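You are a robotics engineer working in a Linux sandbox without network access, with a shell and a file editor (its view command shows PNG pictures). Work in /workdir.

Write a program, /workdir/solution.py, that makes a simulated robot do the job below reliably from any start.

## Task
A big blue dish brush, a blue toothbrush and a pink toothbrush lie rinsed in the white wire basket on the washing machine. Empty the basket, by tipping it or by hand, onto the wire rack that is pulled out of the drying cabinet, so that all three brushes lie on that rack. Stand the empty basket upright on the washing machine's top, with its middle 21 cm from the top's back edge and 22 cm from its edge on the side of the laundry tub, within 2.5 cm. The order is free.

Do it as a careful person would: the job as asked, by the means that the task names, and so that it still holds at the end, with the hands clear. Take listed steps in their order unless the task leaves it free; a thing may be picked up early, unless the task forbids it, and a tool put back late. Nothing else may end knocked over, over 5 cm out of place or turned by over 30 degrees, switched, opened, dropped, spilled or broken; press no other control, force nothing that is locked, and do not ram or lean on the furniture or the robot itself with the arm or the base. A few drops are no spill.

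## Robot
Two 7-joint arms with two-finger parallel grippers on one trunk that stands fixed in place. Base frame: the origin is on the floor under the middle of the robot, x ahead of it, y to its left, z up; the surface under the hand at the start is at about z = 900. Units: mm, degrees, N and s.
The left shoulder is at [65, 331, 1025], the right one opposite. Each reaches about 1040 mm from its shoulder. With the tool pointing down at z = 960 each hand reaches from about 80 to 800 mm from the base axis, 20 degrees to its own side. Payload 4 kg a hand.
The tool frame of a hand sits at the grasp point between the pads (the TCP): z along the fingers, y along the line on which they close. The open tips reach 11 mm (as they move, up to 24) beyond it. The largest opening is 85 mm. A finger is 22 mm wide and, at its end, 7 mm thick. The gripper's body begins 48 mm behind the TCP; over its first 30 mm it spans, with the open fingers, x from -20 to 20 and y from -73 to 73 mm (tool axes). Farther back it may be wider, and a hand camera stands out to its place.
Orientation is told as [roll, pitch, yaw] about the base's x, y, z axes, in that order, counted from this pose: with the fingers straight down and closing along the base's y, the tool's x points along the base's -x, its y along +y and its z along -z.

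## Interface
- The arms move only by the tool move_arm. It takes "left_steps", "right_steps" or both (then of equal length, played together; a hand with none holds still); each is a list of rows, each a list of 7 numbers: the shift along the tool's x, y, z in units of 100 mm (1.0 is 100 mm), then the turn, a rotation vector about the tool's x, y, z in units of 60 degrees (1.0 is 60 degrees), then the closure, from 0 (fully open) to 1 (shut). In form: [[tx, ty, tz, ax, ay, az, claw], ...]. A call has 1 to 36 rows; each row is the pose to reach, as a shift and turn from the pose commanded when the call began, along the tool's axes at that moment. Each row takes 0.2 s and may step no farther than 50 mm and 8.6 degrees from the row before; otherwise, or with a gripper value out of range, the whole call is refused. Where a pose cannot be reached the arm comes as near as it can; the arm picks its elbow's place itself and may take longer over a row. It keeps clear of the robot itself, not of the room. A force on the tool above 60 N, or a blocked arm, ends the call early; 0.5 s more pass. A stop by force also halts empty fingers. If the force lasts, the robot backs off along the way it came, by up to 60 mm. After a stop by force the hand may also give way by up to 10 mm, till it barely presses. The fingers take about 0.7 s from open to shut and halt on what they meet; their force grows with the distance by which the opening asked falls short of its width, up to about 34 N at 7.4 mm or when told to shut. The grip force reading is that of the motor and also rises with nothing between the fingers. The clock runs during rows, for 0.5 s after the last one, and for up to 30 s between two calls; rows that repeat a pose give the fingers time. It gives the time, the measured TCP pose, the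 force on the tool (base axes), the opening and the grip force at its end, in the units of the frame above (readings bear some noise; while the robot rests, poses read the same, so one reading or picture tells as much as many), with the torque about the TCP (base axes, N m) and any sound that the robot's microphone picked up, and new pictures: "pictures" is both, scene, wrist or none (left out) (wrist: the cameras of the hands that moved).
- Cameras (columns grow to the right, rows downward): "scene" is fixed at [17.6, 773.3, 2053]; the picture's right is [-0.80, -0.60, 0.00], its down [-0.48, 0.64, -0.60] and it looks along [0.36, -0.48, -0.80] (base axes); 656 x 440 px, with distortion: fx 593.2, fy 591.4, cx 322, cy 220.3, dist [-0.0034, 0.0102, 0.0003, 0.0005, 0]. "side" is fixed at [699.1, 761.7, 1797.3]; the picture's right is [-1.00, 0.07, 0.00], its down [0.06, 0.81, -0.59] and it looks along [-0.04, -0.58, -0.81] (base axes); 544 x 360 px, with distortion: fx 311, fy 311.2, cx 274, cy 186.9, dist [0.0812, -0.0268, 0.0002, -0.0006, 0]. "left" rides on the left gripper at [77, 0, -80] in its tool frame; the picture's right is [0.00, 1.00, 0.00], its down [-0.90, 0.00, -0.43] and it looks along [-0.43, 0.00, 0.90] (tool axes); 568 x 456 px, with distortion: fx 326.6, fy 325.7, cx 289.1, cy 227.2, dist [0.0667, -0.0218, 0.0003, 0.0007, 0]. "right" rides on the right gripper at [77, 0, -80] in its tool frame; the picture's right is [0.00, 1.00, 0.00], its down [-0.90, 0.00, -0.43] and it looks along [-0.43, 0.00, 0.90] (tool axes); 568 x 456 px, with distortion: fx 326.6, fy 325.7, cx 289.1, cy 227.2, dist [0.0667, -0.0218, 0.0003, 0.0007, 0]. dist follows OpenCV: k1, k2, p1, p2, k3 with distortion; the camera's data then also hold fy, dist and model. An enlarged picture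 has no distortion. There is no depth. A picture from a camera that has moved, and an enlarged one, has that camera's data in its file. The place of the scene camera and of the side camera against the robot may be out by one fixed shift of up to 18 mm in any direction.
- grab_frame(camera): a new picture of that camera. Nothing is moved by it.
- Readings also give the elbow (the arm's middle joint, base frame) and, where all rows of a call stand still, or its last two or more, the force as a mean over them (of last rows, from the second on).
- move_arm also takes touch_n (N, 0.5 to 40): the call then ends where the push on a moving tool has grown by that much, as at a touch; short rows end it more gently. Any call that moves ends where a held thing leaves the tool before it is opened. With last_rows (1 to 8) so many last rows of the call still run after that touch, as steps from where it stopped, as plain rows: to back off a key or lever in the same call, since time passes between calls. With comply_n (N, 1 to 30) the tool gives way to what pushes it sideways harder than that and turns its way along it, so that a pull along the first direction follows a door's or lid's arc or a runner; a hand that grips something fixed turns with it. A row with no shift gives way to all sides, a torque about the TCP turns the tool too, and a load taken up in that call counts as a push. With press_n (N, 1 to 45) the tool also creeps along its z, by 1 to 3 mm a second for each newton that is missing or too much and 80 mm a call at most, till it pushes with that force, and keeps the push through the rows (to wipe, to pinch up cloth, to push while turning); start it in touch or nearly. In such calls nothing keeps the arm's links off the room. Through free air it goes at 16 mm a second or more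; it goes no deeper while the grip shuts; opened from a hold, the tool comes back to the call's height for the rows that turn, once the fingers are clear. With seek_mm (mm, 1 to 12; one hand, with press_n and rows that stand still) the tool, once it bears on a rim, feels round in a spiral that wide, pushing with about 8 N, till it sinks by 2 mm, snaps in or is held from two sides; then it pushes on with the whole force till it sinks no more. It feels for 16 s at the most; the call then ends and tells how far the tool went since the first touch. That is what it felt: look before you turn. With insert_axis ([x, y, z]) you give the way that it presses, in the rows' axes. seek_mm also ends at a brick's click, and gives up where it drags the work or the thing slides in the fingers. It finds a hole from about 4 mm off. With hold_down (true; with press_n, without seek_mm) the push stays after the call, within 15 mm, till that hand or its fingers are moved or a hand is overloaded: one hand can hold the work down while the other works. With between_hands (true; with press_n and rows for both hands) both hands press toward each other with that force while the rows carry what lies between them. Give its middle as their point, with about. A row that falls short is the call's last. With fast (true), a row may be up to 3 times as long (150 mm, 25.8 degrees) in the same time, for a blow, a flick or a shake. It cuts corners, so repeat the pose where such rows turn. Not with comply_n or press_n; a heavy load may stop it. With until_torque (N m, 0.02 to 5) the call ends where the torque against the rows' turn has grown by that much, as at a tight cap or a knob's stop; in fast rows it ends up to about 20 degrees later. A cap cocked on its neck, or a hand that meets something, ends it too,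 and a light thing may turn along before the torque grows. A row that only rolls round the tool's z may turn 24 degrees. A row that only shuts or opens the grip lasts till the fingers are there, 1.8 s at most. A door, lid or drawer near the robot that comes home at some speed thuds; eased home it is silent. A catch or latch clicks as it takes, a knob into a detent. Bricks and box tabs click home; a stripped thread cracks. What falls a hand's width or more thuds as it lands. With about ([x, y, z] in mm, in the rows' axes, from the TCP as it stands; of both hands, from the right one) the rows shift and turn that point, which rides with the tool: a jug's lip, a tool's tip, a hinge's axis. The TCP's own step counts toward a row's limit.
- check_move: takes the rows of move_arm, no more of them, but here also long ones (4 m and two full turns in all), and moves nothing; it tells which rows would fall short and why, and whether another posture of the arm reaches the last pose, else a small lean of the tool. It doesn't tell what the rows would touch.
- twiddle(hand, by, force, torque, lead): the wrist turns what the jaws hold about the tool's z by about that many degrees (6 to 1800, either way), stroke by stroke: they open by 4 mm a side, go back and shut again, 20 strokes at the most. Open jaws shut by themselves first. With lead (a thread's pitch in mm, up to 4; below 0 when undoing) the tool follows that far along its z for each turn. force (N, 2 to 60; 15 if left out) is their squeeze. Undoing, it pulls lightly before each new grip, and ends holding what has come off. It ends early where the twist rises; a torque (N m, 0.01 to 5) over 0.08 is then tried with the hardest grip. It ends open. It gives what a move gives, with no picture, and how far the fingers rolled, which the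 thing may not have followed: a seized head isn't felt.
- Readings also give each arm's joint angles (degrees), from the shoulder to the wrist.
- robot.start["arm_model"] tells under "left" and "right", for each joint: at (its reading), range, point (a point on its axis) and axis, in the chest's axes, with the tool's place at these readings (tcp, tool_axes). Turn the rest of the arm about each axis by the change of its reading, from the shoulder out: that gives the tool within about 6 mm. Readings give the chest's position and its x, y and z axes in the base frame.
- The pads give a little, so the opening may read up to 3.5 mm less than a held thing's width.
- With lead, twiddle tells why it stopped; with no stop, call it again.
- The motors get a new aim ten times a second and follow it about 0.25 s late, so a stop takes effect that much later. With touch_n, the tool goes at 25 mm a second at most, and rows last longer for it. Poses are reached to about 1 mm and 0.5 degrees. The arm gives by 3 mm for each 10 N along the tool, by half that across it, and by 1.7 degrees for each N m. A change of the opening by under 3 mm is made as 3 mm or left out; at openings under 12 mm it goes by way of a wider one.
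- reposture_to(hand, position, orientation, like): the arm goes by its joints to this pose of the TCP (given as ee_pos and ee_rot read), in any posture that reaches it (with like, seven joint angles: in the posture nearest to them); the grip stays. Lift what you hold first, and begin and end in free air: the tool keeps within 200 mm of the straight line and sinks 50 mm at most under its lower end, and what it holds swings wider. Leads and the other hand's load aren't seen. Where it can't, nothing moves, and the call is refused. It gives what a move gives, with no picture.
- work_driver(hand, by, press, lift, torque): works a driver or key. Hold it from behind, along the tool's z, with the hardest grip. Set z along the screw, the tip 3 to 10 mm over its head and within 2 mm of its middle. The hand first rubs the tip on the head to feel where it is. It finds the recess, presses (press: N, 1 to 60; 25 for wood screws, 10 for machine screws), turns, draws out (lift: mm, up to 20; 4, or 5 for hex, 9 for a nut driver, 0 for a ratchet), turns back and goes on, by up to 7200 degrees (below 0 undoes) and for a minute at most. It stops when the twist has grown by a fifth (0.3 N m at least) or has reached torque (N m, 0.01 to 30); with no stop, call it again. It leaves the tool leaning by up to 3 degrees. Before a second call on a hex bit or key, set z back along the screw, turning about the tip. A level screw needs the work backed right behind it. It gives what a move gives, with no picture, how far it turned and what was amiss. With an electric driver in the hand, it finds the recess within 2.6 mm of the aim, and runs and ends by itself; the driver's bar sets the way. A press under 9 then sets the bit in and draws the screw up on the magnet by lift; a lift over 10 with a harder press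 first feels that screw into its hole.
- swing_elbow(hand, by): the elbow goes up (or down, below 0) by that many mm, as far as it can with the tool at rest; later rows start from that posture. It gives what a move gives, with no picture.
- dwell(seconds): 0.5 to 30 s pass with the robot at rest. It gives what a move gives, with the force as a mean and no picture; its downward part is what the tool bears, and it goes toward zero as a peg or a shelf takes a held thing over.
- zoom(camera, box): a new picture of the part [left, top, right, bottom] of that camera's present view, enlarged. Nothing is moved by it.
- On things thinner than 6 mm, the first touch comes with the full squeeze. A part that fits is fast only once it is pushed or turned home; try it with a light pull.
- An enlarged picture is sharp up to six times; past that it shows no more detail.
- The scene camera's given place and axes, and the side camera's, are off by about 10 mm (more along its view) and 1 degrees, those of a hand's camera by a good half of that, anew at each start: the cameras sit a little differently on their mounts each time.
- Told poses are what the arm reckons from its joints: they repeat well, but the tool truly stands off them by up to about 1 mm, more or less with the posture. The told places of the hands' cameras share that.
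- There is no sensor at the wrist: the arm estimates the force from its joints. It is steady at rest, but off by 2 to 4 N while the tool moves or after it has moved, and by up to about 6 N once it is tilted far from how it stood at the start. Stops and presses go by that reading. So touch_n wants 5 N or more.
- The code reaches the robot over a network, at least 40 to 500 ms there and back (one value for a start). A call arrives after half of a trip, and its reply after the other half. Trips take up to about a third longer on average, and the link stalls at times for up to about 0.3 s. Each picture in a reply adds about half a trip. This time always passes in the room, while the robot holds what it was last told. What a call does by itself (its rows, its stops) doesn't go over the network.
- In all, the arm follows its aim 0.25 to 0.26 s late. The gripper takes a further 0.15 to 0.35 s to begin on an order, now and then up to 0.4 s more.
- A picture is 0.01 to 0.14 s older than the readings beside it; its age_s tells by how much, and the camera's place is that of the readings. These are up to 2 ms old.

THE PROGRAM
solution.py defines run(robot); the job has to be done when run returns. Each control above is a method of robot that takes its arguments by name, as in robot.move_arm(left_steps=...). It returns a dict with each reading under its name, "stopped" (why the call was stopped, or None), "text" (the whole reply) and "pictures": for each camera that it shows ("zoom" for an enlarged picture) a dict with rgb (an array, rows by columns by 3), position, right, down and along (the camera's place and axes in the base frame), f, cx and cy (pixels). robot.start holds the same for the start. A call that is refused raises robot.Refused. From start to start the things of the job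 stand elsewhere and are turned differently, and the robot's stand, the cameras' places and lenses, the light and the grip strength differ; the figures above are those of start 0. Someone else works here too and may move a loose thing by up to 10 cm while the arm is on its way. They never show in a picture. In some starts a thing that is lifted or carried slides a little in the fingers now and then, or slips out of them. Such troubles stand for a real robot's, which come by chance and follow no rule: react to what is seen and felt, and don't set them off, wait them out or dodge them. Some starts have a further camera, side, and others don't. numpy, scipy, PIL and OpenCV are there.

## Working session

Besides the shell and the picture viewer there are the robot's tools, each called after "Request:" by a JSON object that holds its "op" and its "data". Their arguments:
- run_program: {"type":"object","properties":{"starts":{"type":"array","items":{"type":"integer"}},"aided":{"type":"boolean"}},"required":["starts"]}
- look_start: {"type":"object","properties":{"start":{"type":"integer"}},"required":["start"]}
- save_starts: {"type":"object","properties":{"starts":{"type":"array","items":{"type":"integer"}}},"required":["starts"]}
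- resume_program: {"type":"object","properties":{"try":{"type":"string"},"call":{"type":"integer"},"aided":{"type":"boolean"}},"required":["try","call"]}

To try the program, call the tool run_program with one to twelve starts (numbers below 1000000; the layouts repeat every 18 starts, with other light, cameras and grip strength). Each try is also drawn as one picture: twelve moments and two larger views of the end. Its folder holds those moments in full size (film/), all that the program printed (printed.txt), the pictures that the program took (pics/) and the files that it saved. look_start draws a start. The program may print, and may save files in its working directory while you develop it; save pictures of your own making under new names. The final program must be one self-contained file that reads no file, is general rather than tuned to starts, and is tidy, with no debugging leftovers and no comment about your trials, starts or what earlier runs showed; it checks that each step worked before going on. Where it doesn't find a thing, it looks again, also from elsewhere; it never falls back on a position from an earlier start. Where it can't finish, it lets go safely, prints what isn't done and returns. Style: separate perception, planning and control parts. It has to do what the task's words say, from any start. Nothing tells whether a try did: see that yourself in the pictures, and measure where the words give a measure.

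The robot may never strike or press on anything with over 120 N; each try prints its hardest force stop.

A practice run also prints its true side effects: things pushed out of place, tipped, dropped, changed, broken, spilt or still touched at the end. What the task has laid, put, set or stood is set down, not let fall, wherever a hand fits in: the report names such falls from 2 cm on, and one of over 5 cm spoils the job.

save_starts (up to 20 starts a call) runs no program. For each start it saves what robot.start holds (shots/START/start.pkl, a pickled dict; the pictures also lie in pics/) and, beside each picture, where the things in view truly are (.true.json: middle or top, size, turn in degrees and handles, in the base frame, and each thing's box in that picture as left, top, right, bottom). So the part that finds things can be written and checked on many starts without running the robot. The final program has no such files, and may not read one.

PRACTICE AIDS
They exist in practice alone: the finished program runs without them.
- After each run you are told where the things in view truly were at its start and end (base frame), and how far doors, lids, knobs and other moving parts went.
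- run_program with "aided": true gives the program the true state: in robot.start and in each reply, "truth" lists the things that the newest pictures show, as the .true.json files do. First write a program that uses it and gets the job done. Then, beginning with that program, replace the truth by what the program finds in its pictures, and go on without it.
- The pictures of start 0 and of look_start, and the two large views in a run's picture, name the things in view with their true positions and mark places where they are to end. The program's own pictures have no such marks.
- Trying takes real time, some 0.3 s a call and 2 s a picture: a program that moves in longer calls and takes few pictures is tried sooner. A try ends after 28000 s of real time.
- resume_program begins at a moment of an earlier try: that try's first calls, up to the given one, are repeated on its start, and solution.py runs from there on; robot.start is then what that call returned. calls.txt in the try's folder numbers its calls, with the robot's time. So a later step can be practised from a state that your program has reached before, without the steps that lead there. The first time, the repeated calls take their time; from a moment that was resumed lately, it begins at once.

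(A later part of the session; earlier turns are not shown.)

Request:
{"op": "run_program", "data": {"starts": [66,67,68,69,70,71,72,73,74,75,76,77]}}

```text
start 66: the program ran to its end; ended at 231 s after 85 calls; force stops 0; side effects: none; picture: runs/038_start66/film.png
truly, at the start (base frame, mm): dish brush middle [674.0, 345.0, 876.0], turned 0.0 degrees; top of the middle drying rack top [420.0, -285.0, 900.0], turned -90.0 degrees; toothbrush middle [644.0, 280.0, 864.0], turned 0.0 degrees; toothbrush middle [714.0, 305.0, 864.0], turned 0.0 degrees; freezer basket middle [674.0, 310.0, 935.0], turned -90.0 degrees; washing machine top top [775.0, 300.0, 850.0], turned -90.0 degrees; middle drying rack middle [420.0, -285.0, 896.0], slid to 360.0 (shut 0.0, open 360.0); washing machine start button middle [494.0, 45.0, 760.0], slid to -0.0 (shut 0.0, open 2.0); washing machine program dial middle [486.0, 305.0, 776.0], turned to 0.0 degrees (shut 0.0, open 315.0); washing machine power button middle [494.0, 150.0, 760.0], slid to -0.0 (shut 0.0, open 2.0); washing machine soap drawer middle [577.0, 485.0, 770.0], slid to 0.0 (shut 0.0, open 200.0)
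truly, at the end (base frame, mm): dish brush middle [252.0, -212.0, 920.0], turned -89.0 degrees; top of the middle drying rack top [420.0, -285.0, 900.0], turned -90.0 degrees; toothbrush middle [319.0, -167.0, 908.0], turned -90.0 degrees; toothbrush middle [369.0, -250.0, 908.0], turned -91.0 degrees; freezer basket middle [836.0, 376.0, 935.0], turned -90.0 degrees; washing machine top top [775.0, 300.0, 850.0], turned -90.0 degrees; middle drying rack middle [420.0, -285.0, 896.0], slid to 359.6 (shut 0.0, open 360.0)
truly, parts that move: middle drying rack slides from 0 (shut) to 360 (open) mm: 360 at the start, 359.6 to 360 on the way, 359.6 at the end; washing machine start button slides from 0 (shut) to 2 (open) mm: -0 at the start, -0 to -0 on the way, -0 at the end; washing machine program dial turns from 0 (shut) to 315 (open) degrees: 0 at the start, 0 to 0 on the way, 0 at the end; washing machine power button slides from 0 (shut) to 2 (open) mm: -0 at the start, -0 to -0 on the way, -0 at the end; washing machine soap drawer slides from 0 (shut) to 200 (open) mm: 0 at the start, 0 to 0 on the way, 0 at the end; drying cabinet door turns from 0 (shut) to 86 (open) degrees: 86 at the start, 86 to 86 on the way, 86 at the end
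Done.

start 67: the program ran to its end; ended at 212 s after 86 calls; force stops 0; side effects: none; picture: runs/038_start67/film.png
truly, at the start (base frame, mm): dish brush middle [651.0, 412.0, 876.0], turned 0.0 degrees; top of the middle drying rack top [420.0, -235.0, 900.0], turned -90.0 degrees; toothbrush middle [621.0, 347.0, 864.0], turned 0.0 degrees; toothbrush middle [691.0, 372.0, 864.0], turned 0.0 degrees; freezer basket middle [651.0, 377.0, 935.0], turned -90.0 degrees; washing machine top top [775.0, 350.0, 850.0], turned -90.0 degrees; middle drying rack middle [420.0, -235.0, 896.0], slid to 360.0 (shut 0.0, open 360.0); top drying rack middle [780.0, -235.0, 1296.0], slid to 0.0 (shut 0.0, open 360.0); washing machine start button middle [494.0, 95.0, 760.0], slid to -0.0 (shut 0.0, open 2.0); washing machine program dial middle [486.0, 355.0, 776.0], turned to 0.0 degrees (shut 0.0, open 315.0)
truly, at the end (base frame, mm): dish brush middle [252.0, -165.0, 920.0], turned -89.0 degrees; top of the middle drying rack top [420.0, -235.0, 900.0], turned -90.0 degrees; toothbrush middle [322.0, -201.0, 908.0], turned -90.0 degrees; toothbrush middle [374.0, -197.0, 908.0], turned -90.0 degrees; freezer basket middle [838.0, 425.0, 935.0], turned -90.0 degrees; washing machine top top [775.0, 350.0, 850.0], turned -90.0 degrees; middle drying rack middle [420.0, -235.0, 896.0], slid to 360.0 (shut 0.0, open 360.0)
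truly, parts that move: middle drying rack slides from 0 (shut) to 360 (open) mm: 360 at the start, 360 to 360 on the way, 360 at the end; top drying rack slides from 0 (shut) to 360 (open) mm: 0 at the start, 0 to 0 on the way, 0 at the end; washing machine start button slides from 0 (shut) to 2 (open) mm: -0 at the start, -0 to -0 on the way, -0 at the end; washing machine program dial turns from 0 (shut) to 315 (open) degrees: 0 at the start, 0 to 0 on the way, 0 at the end; drying cabinet door turns from 0 (shut) to 86 (open) degrees: 86 at the start, 86 to 86 on the way, 86 at the end; washing machine soap drawer slides from 0 (shut) to 200 (open) mm: 0 at the start, 0 to 0 on the way, 0 at the end; washing machine power button slides from 0 (shut) to 2 (open) mm: -0 at the start, -0 to -0 on the way, -0 at the end; washing machine door turns from 0 (shut) to 130 (open) degrees: 0 at the start, 0 to 0 on the way, 0 at the end
Done.

start 68: the program ran to its end; ended at 239 s after 100 calls; force stops 0; side effects: none; picture: runs/038_start68/film.png
truly, at the start (base frame, mm): dish brush middle [743.0, 432.0, 876.0], turned 0.0 degrees; top of the middle drying rack top [470.0, -285.0, 900.0], turned -90.0 degrees; toothbrush middle [713.0, 367.0, 864.0], turned 0.0 degrees; toothbrush middle [783.0, 392.0, 864.0], turned 0.0 degrees; freezer basket middle [743.0, 397.0, 935.0], turned -90.0 degrees; washing machine top top [825.0, 300.0, 850.0], turned -90.0 degrees; middle drying rack middle [470.0, -285.0, 896.0], slid to 360.0 (shut 0.0, open 360.0); washing machine start button middle [544.0, 45.0, 760.0], slid to -0.0 (shut 0.0, open 2.0); washing machine power button middle [544.0, 150.0, 760.0], slid to -0.0 (shut 0.0, open 2.0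)
truly, at the end (base frame, mm): dish brush middle [302.0, -214.0, 920.0], turned -90.0 degrees; top of the middle drying rack top [470.0, -285.0, 900.0], turned -90.0 degrees; toothbrush middle [369.0, -246.0, 908.0], turned -89.0 degrees; toothbrush middle [426.0, -247.0, 908.0], turned -91.0 degrees; freezer basket middle [888.0, 379.0, 935.0], turned -90.0 degrees; washing machine top top [825.0, 300.0, 850.0], turned -90.0 degrees; middle drying rack middle [470.0, -285.0, 896.0], slid to 359.9 (shut 0.0, open 360.0)
truly, parts that move: middle drying rack slides from 0 (shut) to 360 (open) mm: 360 at the start, 359.9 to 360 on the way, 359.9 at the end; washing machine start button slides from 0 (shut) to 2 (open) mm: -0 at the start, -0 to -0 on the way, -0 at the end; washing machine power button slides from 0 (shut) to 2 (open) mm: -0 at the start, -0 to -0 on the way, -0 at the end; washing machine program dial turns from 0 (shut) to 315 (open) degrees: 0 at the start, 0 to 0 on the way, 0 at the end; drying cabinet door turns from 0 (shut) to 86 (open) degrees: 86 at the start, 86 to 86 on the way, 86 at the end; washing machine soap drawer slides from 0 (shut) to 200 (open) mm: 0 at the start, 0 to 0 on the way, 0 at the end; cold tap turns from 0 (shut) to 85 (open) degrees: 0 at the start, 0 to 0 on the way, 0 at the end
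Trying again: what the hand held has left the fingers.
Done.

start 69: the program ran to its end; ended at 225 s after 86 calls; force stops 0; side effects: none; picture: runs/038_start69/film.png
truly, at the start (base frame, mm): dish brush middle [698.0, 339.0, 876.0], turned 0.0 degrees; top of the middle drying rack top [420.0, -235.0, 900.0], turned -90.0 degrees; toothbrush middle [668.0, 274.0, 864.0], turned 0.0 degrees; toothbrush middle [738.0, 299.0, 864.0], turned 0.0 degrees; freezer basket middle [698.0, 304.0, 935.0], turned -90.0 degrees; washing machine top top [775.0, 350.0, 850.0], turned -90.0 degrees; middle drying rack middle [420.0, -235.0, 896.0], slid to 360.0 (shut 0.0, open 360.0); washing machine program dial middle [486.0, 355.0, 776.0], turned to 0.0 degrees (shut 0.0, open 315.0); washing machine soap drawer middle [577.0, 535.0, 770.0], slid to 0.0 (shut 0.0, open 200.0); washing machine start button middle [494.0, 95.0, 760.0], slid to -0.0 (shut 0.0, open 2.0)
truly, at the end (base frame, mm): dish brush middle [248.0, -169.0, 920.0], turned -89.0 degrees; top of the middle drying rack top [420.0, -235.0, 900.0], turned -90.0 degrees; toothbrush middle [317.0, -199.0, 908.0], turned -90.0 degrees; toothbrush middle [370.0, -200.0, 908.0], turned -92.0 degrees; freezer basket middle [838.0, 427.0, 935.0], turned -90.0 degrees; washing machine top top [775.0, 350.0, 850.0], turned -90.0 degrees; middle drying rack middle [420.0, -235.0, 896.0], slid to 360.0 (shut 0.0, open 360.0)
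truly, parts that move: middle drying rack slides from 0 (shut) to 360 (open) mm: 360 at the start, 360 to 360 on the way, 360 at the end; washing machine program dial turns from 0 (shut) to 315 (open) degrees: 0 at the start, 0 to 0 on the way, 0 at the end; washing machine soap drawer slides from 0 (shut) to 200 (open) mm: 0 at the start, 0 to 0 on the way, 0 at the end; washing machine start button slides from 0 (shut) to 2 (open) mm: -0 at the start, -0 to -0 on the way, -0 at the end; drying cabinet door turns from 0 (shut) to 86 (open) degrees: 86 at the start, 86 to 86 on the way, 86 at the end; washing machine power button slides from 0 (shut) to 2 (open) mm: -0 at the start, -0 to -0 on the way, -0 at the end; washing machine drum turns from 0 (shut) to 120 (open) degrees: 0 at the start, 0 to 0 on the way, 0 at the end
Done.

start 70: the program ran to its end; ended at 264 s after 116 calls; force stops 0; side effects: none; picture: runs/038_start70/film.png
truly, at the start (base frame, mm): dish brush middle [701.0, 220.0, 876.0], turned 0.0 degrees; top of the middle drying rack top [470.0, -235.0, 900.0], turned -90.0 degrees; toothbrush middle [671.0, 155.0, 864.0], turned 0.0 degrees; toothbrush middle [741.0, 180.0, 864.0], turned 0.0 degrees; freezer basket middle [701.0, 185.0, 935.0], turned -90.0 degrees; washing machine top top [825.0, 350.0, 850.0], turned -90.0 degrees; middle drying rack middle [470.0, -235.0, 896.0], slid to 360.0 (shut 0.0, open 360.0); washing machine program dial middle [536.0, 355.0, 776.0], turned to 0.0 degrees (shut 0.0, open 315.0); washing machine power button middle [544.0, 200.0, 760.0], slid to -0.0 (shut 0.0, open 2.0); washing machine start button middle [544.0, 95.0, 760.0], slid to -0.0 (shut 0.0, open 2.0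); top drying rack middle [830.0, -235.0, 1296.0], slid to 0.0 (shut 0.0, open 360.0)
truly, at the end (base frame, mm): dish brush middle [297.0, -167.0, 920.0], turned -90.0 degrees; top of the middle drying rack top [470.0, -235.0, 900.0], turned -90.0 degrees; toothbrush middle [366.0, -199.0, 908.0], turned -91.0 degrees; toothbrush middle [420.0, -197.0, 908.0], turned -90.0 degrees; freezer basket middle [885.0, 428.0, 935.0], turned -90.0 degrees; washing machine top top [825.0, 350.0, 850.0], turned -90.0 degrees; middle drying rack middle [470.0, -235.0, 896.0], slid to 360.0 (shut 0.0, open 360.0)
truly, parts that move: middle drying rack slides from 0 (shut) to 360 (open) mm: 360 at the start, 360 to 360 on the way, 360 at the end; washing machine program dial turns from 0 (shut) to 315 (open) degrees: 0 at the start, 0 to 0 on the way, 0 at the end; washing machine power button slides from 0 (shut) to 2 (open) mm: -0 at the start, -0 to -0 on the way, -0 at the end; washing machine start button slides from 0 (shut) to 2 (open) mm: -0 at the start, -0 to -0 on the way, -0 at the end; top drying rack slides from 0 (shut) to 360 (open) mm: 0 at the start, 0 to 0 on the way, 0 at the end; drying cabinet door turns from 0 (shut) to 86 (open) degrees: 86 at the start, 86 to 86 on the way, 86 at the end; washing machine soap drawer slides from 0 (shut) to 200 (open) mm: 0 at the start, 0 to 0 on the way, 0 at the end
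Trying again: what the hand held has left the fingers.
Trying again: what the hand held has left the fingers.
Done.

start 71: the program ran to its end; ended at 224 s after 85 calls; force stops 0; side effects: none; picture: runs/038_start71/film.png
truly, at the start (base frame, mm): dish brush middle [673.0, 376.0, 876.0], turned 0.0 degrees; top of the middle drying rack top [420.0, -235.0, 900.0], turned -90.0 degrees; toothbrush middle [643.0, 311.0, 864.0], turned 0.0 degrees; toothbrush middle [713.0, 336.0, 864.0], turned 0.0 degrees; freezer basket middle [673.0, 341.0, 935.0], turned -90.0 degrees; washing machine top top [775.0, 350.0, 850.0], turned -90.0 degrees; middle drying rack middle [420.0, -235.0, 896.0], slid to 360.0 (shut 0.0, open 360.0); washing machine start button middle [494.0, 95.0, 760.0], slid to -0.0 (shut 0.0, open 2.0); washing machine power button middle [494.0, 200.0, 760.0], slid to -0.0 (shut 0.0, open 2.0); washing machine program dial middle [486.0, 355.0, 776.0], turned to 0.0 degrees (shut 0.0, open 315.0)
truly, at the end (base frame, mm): dish brush middle [248.0, -165.0, 920.0], turned -89.0 degrees; top of the middle drying rack top [420.0, -235.0, 900.0], turned -90.0 degrees; toothbrush middle [318.0, -198.0, 908.0], turned -89.0 degrees; toothbrush middle [370.0, -197.0, 908.0], turned -91.0 degrees; freezer basket middle [840.0, 429.0, 935.0], turned -89.0 degrees; washing machine top top [775.0, 350.0, 850.0], turned -90.0 degrees; middle drying rack middle [420.0, -235.0, 896.0], slid to 360.0 (shut 0.0, open 360.0)
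truly, parts that move: middle drying rack slides from 0 (shut) to 360 (open) mm: 360 at the start, 360 to 360 on the way, 360 at the end; washing machine start button slides from 0 (shut) to 2 (open) mm: -0 at the start, -0 to -0 on the way, -0 at the end; washing machine power button slides from 0 (shut) to 2 (open) mm: -0 at the start, -0 to -0 on the way, -0 at the end; washing machine program dial turns from 0 (shut) to 315 (open) degrees: 0 at the start, 0 to 0 on the way, 0 at the end; drying cabinet door turns from 0 (shut) to 86 (open) degrees: 86 at the start, 86 to 86 on the way, 86 at the end; washing machine soap drawer slides from 0 (shut) to 200 (open) mm: 0 at the start, 0 to 0 on the way, 0 at the end; washing machine drum turns from 0 (shut) to 120 (open) degrees: 0 at the start, 0 to 0 on the way, 0 at the end
Done.

start 72: the program ran to its end; ended at 212 s after 85 calls; force stops 0; side effects: none; picture: runs/038_start72/film.png
truly, at the start (base frame, mm): dish brush middle [727.0, 396.0, 876.0], turned 0.0 degrees; top of the middle drying rack top [470.0, -285.0, 900.0], turned -90.0 degrees; toothbrush middle [697.0, 331.0, 864.0], turned 0.0 degrees; toothbrush middle [767.0, 356.0, 864.0], turned 0.0 degrees; freezer basket middle [727.0, 361.0, 935.0], turned -90.0 degrees; washing machine top top [825.0, 300.0, 850.0], turned -90.0 degrees; middle drying rack middle [470.0, -285.0, 896.0], slid to 360.0 (shut 0.0, open 360.0); washing machine start button middle [544.0, 45.0, 760.0], slid to -0.0 (shut 0.0, open 2.0); washing machine power button middle [544.0, 150.0, 760.0], slid to -0.0 (shut 0.0, open 2.0); washing machine program dial middle [536.0, 305.0, 776.0], turned to 0.0 degrees (shut 0.0, open 315.0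)
truly, at the end (base frame, mm): dish brush middle [300.0, -206.0, 920.0], turned -90.0 degrees; top of the middle drying rack top [470.0, -285.0, 900.0], turned -90.0 degrees; toothbrush middle [367.0, -252.0, 908.0], turned -91.0 degrees; toothbrush middle [421.0, -177.0, 908.0], turned -91.0 degrees; freezer basket middle [885.0, 374.0, 935.0], turned -90.0 degrees; washing machine top top [825.0, 300.0, 850.0], turned -90.0 degrees; middle drying rack middle [470.0, -285.0, 896.0], slid to 360.0 (shut 0.0, open 360.0)
truly, parts that move: middle drying rack slides from 0 (shut) to 360 (open) mm: 360 at the start, 360 to 360 on the way, 360 at the end; washing machine start button slides from 0 (shut) to 2 (open) mm: -0 at the start, -0 to -0 on the way, -0 at the end; washing machine power button slides from 0 (shut) to 2 (open) mm: -0 at the start, -0 to -0 on the way, -0 at the end; washing machine program dial turns from 0 (shut) to 315 (open) degrees: 0 at the start, 0 to 0 on the way, 0 at the end; drying cabinet door turns from 0 (shut) to 86 (open) degrees: 86 at the start, 86 to 86 on the way, 86 at the end; washing machine soap drawer slides from 0 (shut) to 200 (open) mm: 0 at the start, 0 to 0 on the way, 0 at the end; washing machine drum turns from 0 (shut) to 120 (open) degrees: 0 at the start, 0 to 0 on the way, 0 at the end
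Trying again: what the hand held has left the fingers.
Done.

start 73: the program ran to its end; ended at 274 s after 105 calls; force stops 0; side effects: none; picture: runs/038_start73/film.png
truly, at the start (base frame, mm): dish brush middle [658.0, 289.0, 876.0], turned 0.0 degrees; top of the middle drying rack top [420.0, -285.0, 900.0], turned -90.0 degrees; toothbrush middle [628.0, 224.0, 864.0], turned 0.0 degrees; toothbrush middle [698.0, 249.0, 864.0], turned 0.0 degrees; freezer basket middle [658.0, 254.0, 935.0], turned -90.0 degrees; washing machine top top [775.0, 300.0, 850.0], turned -90.0 degrees; middle drying rack middle [420.0, -285.0, 896.0], slid to 360.0 (shut 0.0, open 360.0); washing machine program dial middle [486.0, 305.0, 776.0], turned to 0.0 degrees (shut 0.0, open 315.0); washing machine soap drawer middle [577.0, 485.0, 770.0], slid to 0.0 (shut 0.0, open 200.0)
truly, at the end (base frame, mm): dish brush middle [246.0, -216.0, 920.0], turned -89.0 degrees; top of the middle drying rack top [420.0, -285.0, 900.0], turned -90.0 degrees; toothbrush middle [317.0, -251.0, 908.0], turned -90.0 degrees; toothbrush middle [370.0, -249.0, 908.0], turned -90.0 degrees; freezer basket middle [839.0, 377.0, 935.0], turned -90.0 degrees; washing machine top top [775.0, 300.0, 850.0], turned -90.0 degrees; middle drying rack middle [420.0, -285.0, 896.0], slid to 360.0 (shut 0.0, open 360.0)
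truly, parts that move: middle drying rack slides from 0 (shut) to 360 (open) mm: 360 at the start, 360 to 360 on the way, 360 at the end; washing machine program dial turns from 0 (shut) to 315 (open) degrees: 0 at the start, 0 to 0 on the way, 0 at the end; washing machine soap drawer slides from 0 (shut) to 200 (open) mm: 0 at the start, 0 to 0 on the way, 0 at the end; washing machine start button slides from 0 (shut) to 2 (open) mm: -0 at the start, -0 to -0 on the way, -0 at the end; drying cabinet door turns from 0 (shut) to 86 (open) degrees: 86 at the start, 86 to 86 on the way, 86 at the end; washing machine power button slides from 0 (shut) to 2 (open) mm: -0 at the start, -0 to -0 on the way, -0 at the end; washing machine drum turns from 0 (shut) to 120 (open) degrees: 0 at the start, 0 to 0 on the way, 0 at the end
Trying again: the dish brush is no longer where it was seen.
Done.

start 74: the program ran to its end; ended at 246 s after 94 calls; force stops 0; side effects: none; picture: runs/038_start74/film.png
truly, at the start (base frame, mm): dish brush middle [673.0, 237.0, 876.0], turned 0.0 degrees; top of the middle drying rack top [420.0, -285.0, 900.0], turned -90.0 degrees; toothbrush middle [643.0, 172.0, 864.0], turned 0.0 degrees; toothbrush middle [713.0, 197.0, 864.0], turned 0.0 degrees; freezer basket middle [673.0, 202.0, 935.0], turned -90.0 degrees; washing machine top top [775.0, 300.0, 850.0], turned -90.0 degrees; middle drying rack middle [420.0, -285.0, 896.0], slid to 360.0 (shut 0.0, open 360.0); washing machine start button middle [494.0, 45.0, 760.0], slid to -0.0 (shut 0.0, open 2.0); washing machine program dial middle [486.0, 305.0, 776.0], turned to 0.0 degrees (shut 0.0, open 315.0)
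truly, at the end (base frame, mm): dish brush middle [247.0, -217.0, 920.0], turned -90.0 degrees; top of the middle drying rack top [420.0, -285.0, 900.0], turned -90.0 degrees; toothbrush middle [318.0, -251.0, 908.0], turned -89.0 degrees; toothbrush middle [373.0, -251.0, 908.0], turned -91.0 degrees; freezer basket middle [835.0, 377.0, 935.0], turned -90.0 degrees; washing machine top top [775.0, 300.0, 850.0], turned -90.0 degrees; middle drying rack middle [420.0, -285.0, 896.0], slid to 360.0 (shut 0.0, open 360.0)
truly, parts that move: middle drying rack slides from 0 (shut) to 360 (open) mm: 360 at the start, 360 to 360 on the way, 360 at the end; washing machine start button slides from 0 (shut) to 2 (open) mm: -0 at the start, -0 to -0 on the way, -0 at the end; washing machine program dial turns from 0 (shut) to 315 (open) degrees: 0 at the start, 0 to 0 on the way, 0 at the end; drying cabinet door turns from 0 (shut) to 86 (open) degrees: 86 at the start, 86 to 86 on the way, 86 at the end; washing machine soap drawer slides from 0 (shut) to 200 (open) mm: 0 at the start, 0 to 0 on the way, 0 at the end; washing machine power button slides from 0 (shut) to 2 (open) mm: -0 at the start, -0 to -0 on the way, -0 at the end; cold tap turns from 0 (shut) to 85 (open) degrees: 0 at the start, 0 to 0 on the way, 0 at the end
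Trying again: the blue toothbrush is no longer where it was seen.
Done.

start 75: the program ran to its end; ended at 214 s after 85 calls; force stops 0; side effects: none; picture: runs/038_start75/film.png
truly, at the start (base frame, mm): dish brush middle [688.0, 208.0, 876.0], turned 0.0 degrees; top of the middle drying rack top [420.0, -335.0, 900.0], turned -90.0 degrees; toothbrush middle [658.0, 143.0, 864.0], turned 0.0 degrees; toothbrush middle [728.0, 168.0, 864.0], turned 0.0 degrees; freezer basket middle [688.0, 173.0, 935.0], turned -90.0 degrees; washing machine top top [775.0, 250.0, 850.0], turned -90.0 degrees; middle drying rack middle [420.0, -335.0, 896.0], slid to 360.0 (shut 0.0, open 360.0); washing machine start button middle [494.0, -5.0, 760.0], slid to -0.0 (shut 0.0, open 2.0); washing machine program dial middle [486.0, 255.0, 776.0], turned to 0.0 degrees (shut 0.0, open 315.0); washing machine power button middle [494.0, 100.0, 760.0], slid to -0.0 (shut 0.0, open 2.0); top drying rack middle [780.0, -335.0, 1296.0], slid to 0.0 (shut 0.0, open 360.0)
truly, at the end (base frame, mm): dish brush middle [248.0, -264.0, 920.0], turned -89.0 degrees; top of the middle drying rack top [420.0, -335.0, 900.0], turned -90.0 degrees; toothbrush middle [320.0, -295.0, 908.0], turned -89.0 degrees; toothbrush middle [375.0, -295.0, 908.0], turned -91.0 degrees; freezer basket middle [840.0, 326.0, 935.0], turned -90.0 degrees; washing machine top top [775.0, 250.0, 850.0], turned -90.0 degrees; middle drying rack middle [420.0, -335.0, 896.0], slid to 360.0 (shut 0.0, open 360.0)
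truly, parts that move: middle drying rack slides from 0 (shut) to 360 (open) mm: 360 at the start, 360 to 360 on the way, 360 at the end; washing machine start button slides from 0 (shut) to 2 (open) mm: -0 at the start, -0 to -0 on the way, -0 at the end; washing machine program dial turns from 0 (shut) to 315 (open) degrees: 0 at the start, 0 to 0 on the way, 0 at the end; washing machine power button slides from 0 (shut) to 2 (open) mm: -0 at the start, -0 to -0 on the way, -0 at the end; top drying rack slides from 0 (shut) to 360 (open) mm: 0 at the start, 0 to 0 on the way, 0 at the end; drying cabinet door turns from 0 (shut) to 86 (open) degrees: 86 at the start, 86 to 86 on the way, 86 at the end; washing machine soap drawer slides from 0 (shut) to 200 (open) mm: 0 at the start, 0 to 0 on the way, 0 at the end
Done.

start 76: the program ran to its end; ended at 272 s after 110 calls; force stops 0; side effects: none; picture: runs/038_start76/film.png
truly, at the start (base frame, mm): dish brush middle [715.0, 254.0, 876.0], turned 0.0 degrees; top of the middle drying rack top [420.0, -335.0, 900.0], turned -90.0 degrees; toothbrush middle [685.0, 189.0, 864.0], turned 0.0 degrees; toothbrush middle [755.0, 214.0, 864.0], turned 0.0 degrees; freezer basket middle [715.0, 219.0, 935.0], turned -90.0 degrees; washing machine top top [775.0, 250.0, 850.0], turned -90.0 degrees; middle drying rack middle [420.0, -335.0, 896.0], slid to 360.0 (shut 0.0, open 360.0); washing machine start button middle [494.0, -5.0, 760.0], slid to -0.0 (shut 0.0, open 2.0); washing machine program dial middle [486.0, 255.0, 776.0], turned to 0.0 degrees (shut 0.0, open 315.0); washing machine power button middle [494.0, 100.0, 760.0], slid to -0.0 (shut 0.0, open 2.0)
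truly, at the end (base frame, mm): dish brush middle [249.0, -268.0, 920.0], turned -89.0 degrees; top of the middle drying rack top [420.0, -335.0, 900.0], turned -90.0 degrees; toothbrush middle [319.0, -300.0, 908.0], turned -90.0 degrees; toothbrush middle [368.0, -298.0, 908.0], turned -91.0 degrees; freezer basket middle [837.0, 329.0, 935.0], turned -90.0 degrees; washing machine top top [775.0, 250.0, 850.0], turned -90.0 degrees; middle drying rack middle [420.0, -335.0, 896.0], slid to 360.0 (shut 0.0, open 360.0)
truly, parts that move: middle drying rack slides from 0 (shut) to 360 (open) mm: 360 at the start, 360 to 360 on the way, 360 at the end; washing machine start button slides from 0 (shut) to 2 (open) mm: -0 at the start, -0 to -0 on the way, -0 at the end; washing machine program dial turns from 0 (shut) to 315 (open) degrees: 0 at the start, 0 to 0 on the way, 0 at the end; washing machine power button slides from 0 (shut) to 2 (open) mm: -0 at the start, -0 to -0 on the way, -0 at the end; drying cabinet door turns from 0 (shut) to 86 (open) degrees: 86 at the start, 86 to 86 on the way, 86 at the end; washing machine soap drawer slides from 0 (shut) to 200 (open) mm: 0 at the start, 0 to 0 on the way, 0 at the end
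Trying again: the fingers shut to 0 mm at the blue toothbrush.
Done.

start 77: the program ran to its end; ended at 209 s after 85 calls; force stops 0; side effects: none; picture: runs/038_start77/film.png
truly, at the start (base frame, mm): dish brush middle [718.0, 203.0, 876.0], turned 0.0 degrees; top of the middle drying rack top [470.0, -285.0, 900.0], turned -90.0 degrees; toothbrush middle [688.0, 138.0, 864.0], turned 0.0 degrees; toothbrush middle [758.0, 163.0, 864.0], turned 0.0 degrees; freezer basket middle [718.0, 168.0, 935.0], turned -90.0 degrees; washing machine top top [825.0, 300.0, 850.0], turned -90.0 degrees; middle drying rack middle [470.0, -285.0, 896.0], slid to 360.0 (shut 0.0, open 360.0); washing machine program dial middle [536.0, 305.0, 776.0], turned to 0.0 degrees (shut 0.0, open 315.0); washing machine power button middle [544.0, 150.0, 760.0], slid to -0.0 (shut 0.0, open 2.0); washing machine start button middle [544.0, 45.0, 760.0], slid to -0.0 (shut 0.0, open 2.0)
truly, at the end (base frame, mm): dish brush middle [303.0, -209.0, 920.0], turned -88.0 degrees; top of the middle drying rack top [470.0, -285.0, 900.0], turned -90.0 degrees; toothbrush middle [373.0, -244.0, 908.0], turned -90.0 degrees; toothbrush middle [426.0, -245.0, 908.0], turned -90.0 degrees; freezer basket middle [888.0, 379.0, 935.0], turned -90.0 degrees; washing machine top top [825.0, 300.0, 850.0], turned -90.0 degrees; middle drying rack middle [470.0, -285.0, 896.0], slid to 360.0 (shut 0.0, open 360.0)
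truly, parts that move: middle drying rack slides from 0 (shut) to 360 (open) mm: 360 at the start, 360 to 360 on the way, 360 at the end; washing machine program dial turns from 0 (shut) to 315 (open) degrees: 0 at the start, 0 to 0 on the way, 0 at the end; washing machine power button slides from 0 (shut) to 2 (open) mm: -0 at the start, -0 to -0 on the way, -0 at the end; washing machine start button slides from 0 (shut) to 2 (open) mm: -0 at the start, -0 to -0 on the way, -0 at the end; drying cabinet door turns from 0 (shut) to 86 (open) degrees: 86 at the start, 86 to 86 on the way, 86 at the end; washing machine soap drawer slides from 0 (shut) to 200 (open) mm: 0 at the start, 0 to 0 on the way, 0 at the end; cold tap turns from 0 (shut) to 85 (open) degrees: 0 at the start, 0 to 0 on the way, 0 at the end
Trying again: what the hand held has left the fingers.
Done.
```

```bash
cd /workdir && md5sum solution.py final_v1.py && wc -l solution.py && grep -nE "open\(|pickle|np\.load|imread|truth|imwrite|start0|TODO|DEBUG" solution.py; ls runs | tail -15; for s in 66 68 70 72 77; do echo "== $s"; cat runs/038_start$s/printed.txt; done
```

```text
a68520893c044ab78cca1deaafa7b99c  solution.py
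a68520893c044ab78cca1deaafa7b99c  final_v1.py
1427 solution.py
037_start63
037_start64
037_start65
038_start66
038_start67
038_start68
038_start69
038_start70
038_start71
038_start72
038_start73
038_start74
038_start75
038_start76
038_start77
== 66
Done.
== 68
Trying again: what the hand held has left the fingers.
Done.
== 70
Trying again: what the hand held has left the fingers.
Trying again: what the hand held has left the fingers.
Done.
== 72
Trying again: what the hand held has left the fingers.
Done.
== 77
Trying again: what the hand held has left the fingers.
Done.
```

View /workdir/runs/038_start66/film.png

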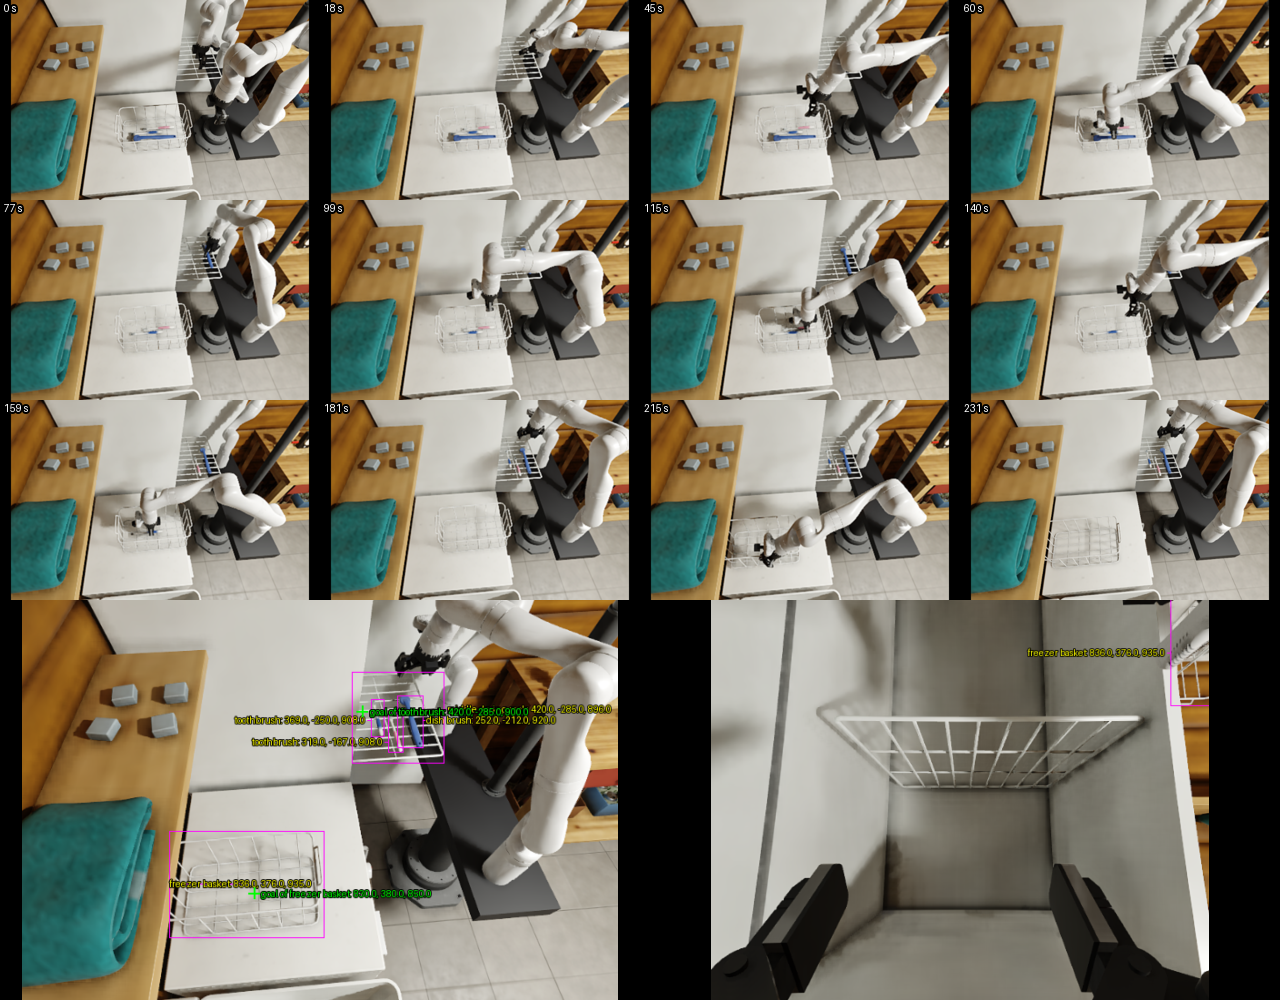

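View /workdir/runs/038_start72/film.png

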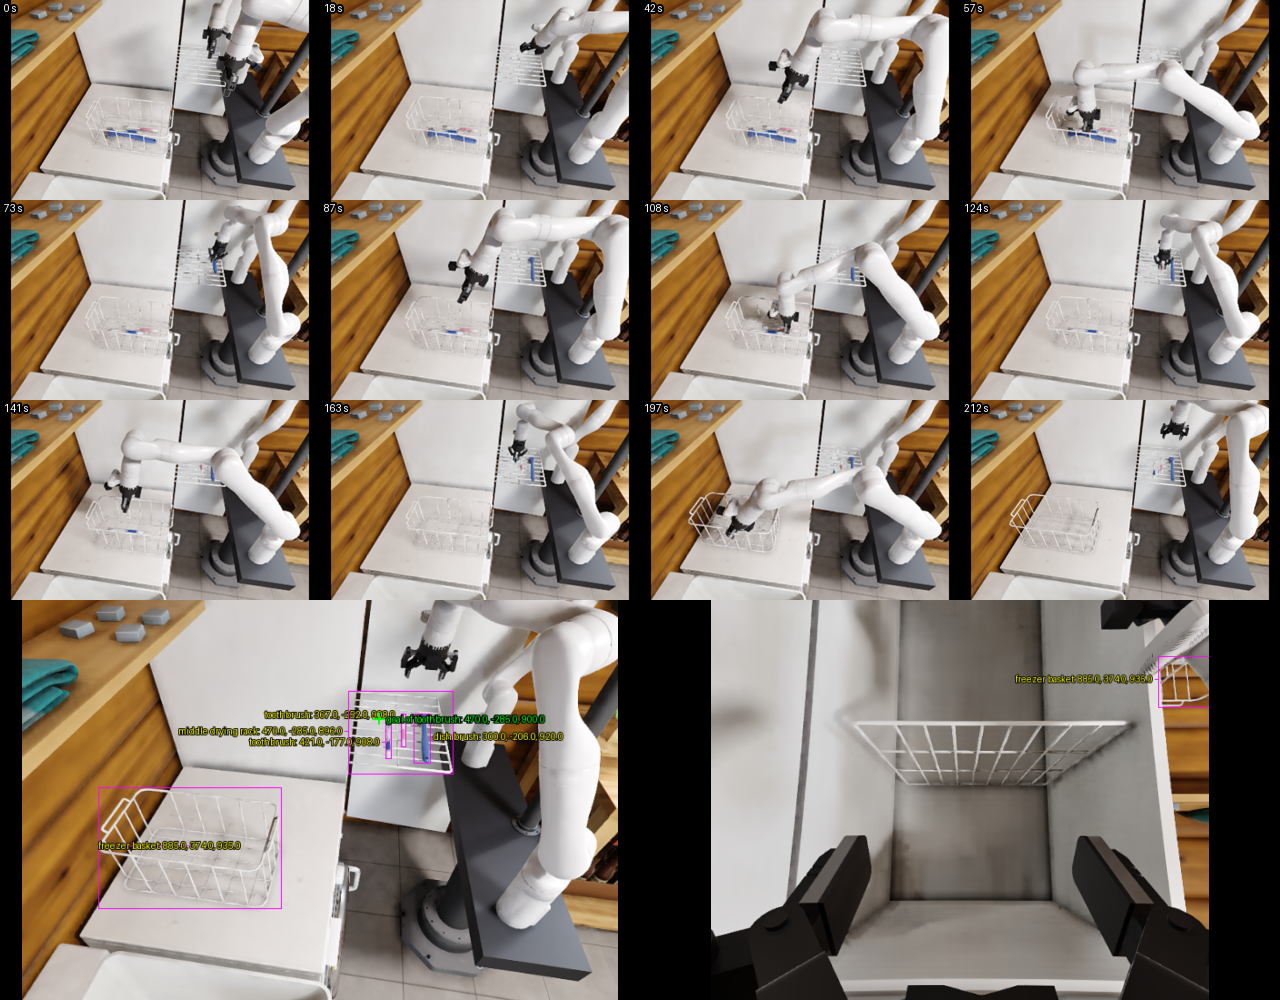

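```bash
cd /workdir && ls runs/038_start72 runs/038_start72/pics | head -60; cut -c1-260 runs/038_start72/calls.txt | sed -n 1,100p
```

```text
runs/038_start72:
calls.txt
film
film.png
pics
printed.txt
solution.py

runs/038_start72/pics:
000_left.json
000_left.png
000_right.json
000_right.png
000_scene.json
000_scene.png
000_side.json
000_side.png
004_left.json
004_left.png
007_left.json
007_left.png
009_left.json
009_left.png
012_left.json
012_left.png
015_left.json
015_left.png
018_left.json
018_left.png
022_left.json
022_left.png
025_left.json
025_left.png
039_left.json
039_left.png
042_left.json
042_left.png
046_left.json
046_left.png
049_left.json
049_left.png
063_left.json
063_left.png
066_left.json
066_left.png
070_left.json
070_left.png
072_left.json
072_left.png
085_left.json
085_left.png
089_left.json
089_left.png
091_left.json
091_left.png
093_left.json
093_left.png
097_left.json
097_left.png
106_left.json
1 2.8 s reposture_to
2 11.6 s reposture_to
3 11.8 s grab_frame
4 17.7 s move_arm
5 17.9 s grab_frame
6 21.4 s move_arm
7 21.6 s grab_frame
8 26.6 s move_arm
9 26.8 s grab_frame
10 37.0 s move_arm
11 37.2 s grab_frame
12 42.4 s move_arm
13 42.6 s grab_frame
14 48.4 s move_arm
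15 51.4 s move_arm
16 51.6 s grab_frame
17 57.0 s move_arm
18 57.1 s grab_frame
19 58.2 s move_arm
20 60.4 s move_arm
21 63.6 s move_arm
22 64.4 s move_arm
23 65.7 s move_arm
24 73.1 s move_arm
25 75.4 s move_arm
26 77.6 s move_arm
27 78.9 s move_arm
28 81.1 s move_arm
29 81.3 s grab_frame
30 86.9 s move_arm
31 87.0 s grab_frame
32 92.1 s move_arm
33 95.9 s move_arm
34 96.1 s grab_frame
35 101.5 s move_arm
36 101.7 s grab_frame
37 102.8 s move_arm
38 104.9 s move_arm
39 108.1 s move_arm
40 109.0 s move_arm
41 110.2 s move_arm
42 117.1 s move_arm
43 119.4 s move_arm
44 122.5 s move_arm
45 123.8 s move_arm
46 126.0 s move_arm
47 126.1 s grab_frame
48 132.2 s move_arm
49 132.4 s grab_frame
50 136.9 s move_arm
51 140.7 s move_arm
52 140.9 s grab_frame
53 146.3 s move_arm
54 146.5 s grab_frame
55 147.7 s move_arm
56 149.8 s move_arm
57 153.1 s move_arm
58 153.9 s move_arm
59 155.4 s move_arm
60 163.1 s move_arm
61 165.4 s move_arm
62 166.0 s move_arm
63 167.4 s move_arm
64 169.5 s move_arm
65 169.7 s grab_frame
66 171.5 s move_arm
67 176.2 s move_arm
68 176.4 s grab_frame
69 178.8 s move_arm
70 179.0 s grab_frame
71 182.0 s move_arm
72 182.2 s grab_frame
73 185.9 s move_arm
74 187.0 s move_arm
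75 187.2 s grab_frame
76 191.5 s move_arm
77 192.9 s move_arm
78 196.6 s move_arm
79 197.6 s move_arm
80 200.7 s move_arm
81 203.0 s move_arm
82 205.5 s move_arm
83 205.6 s grab_frame
84 211.9 s move_arm
85 212.1 s grab_frame
```

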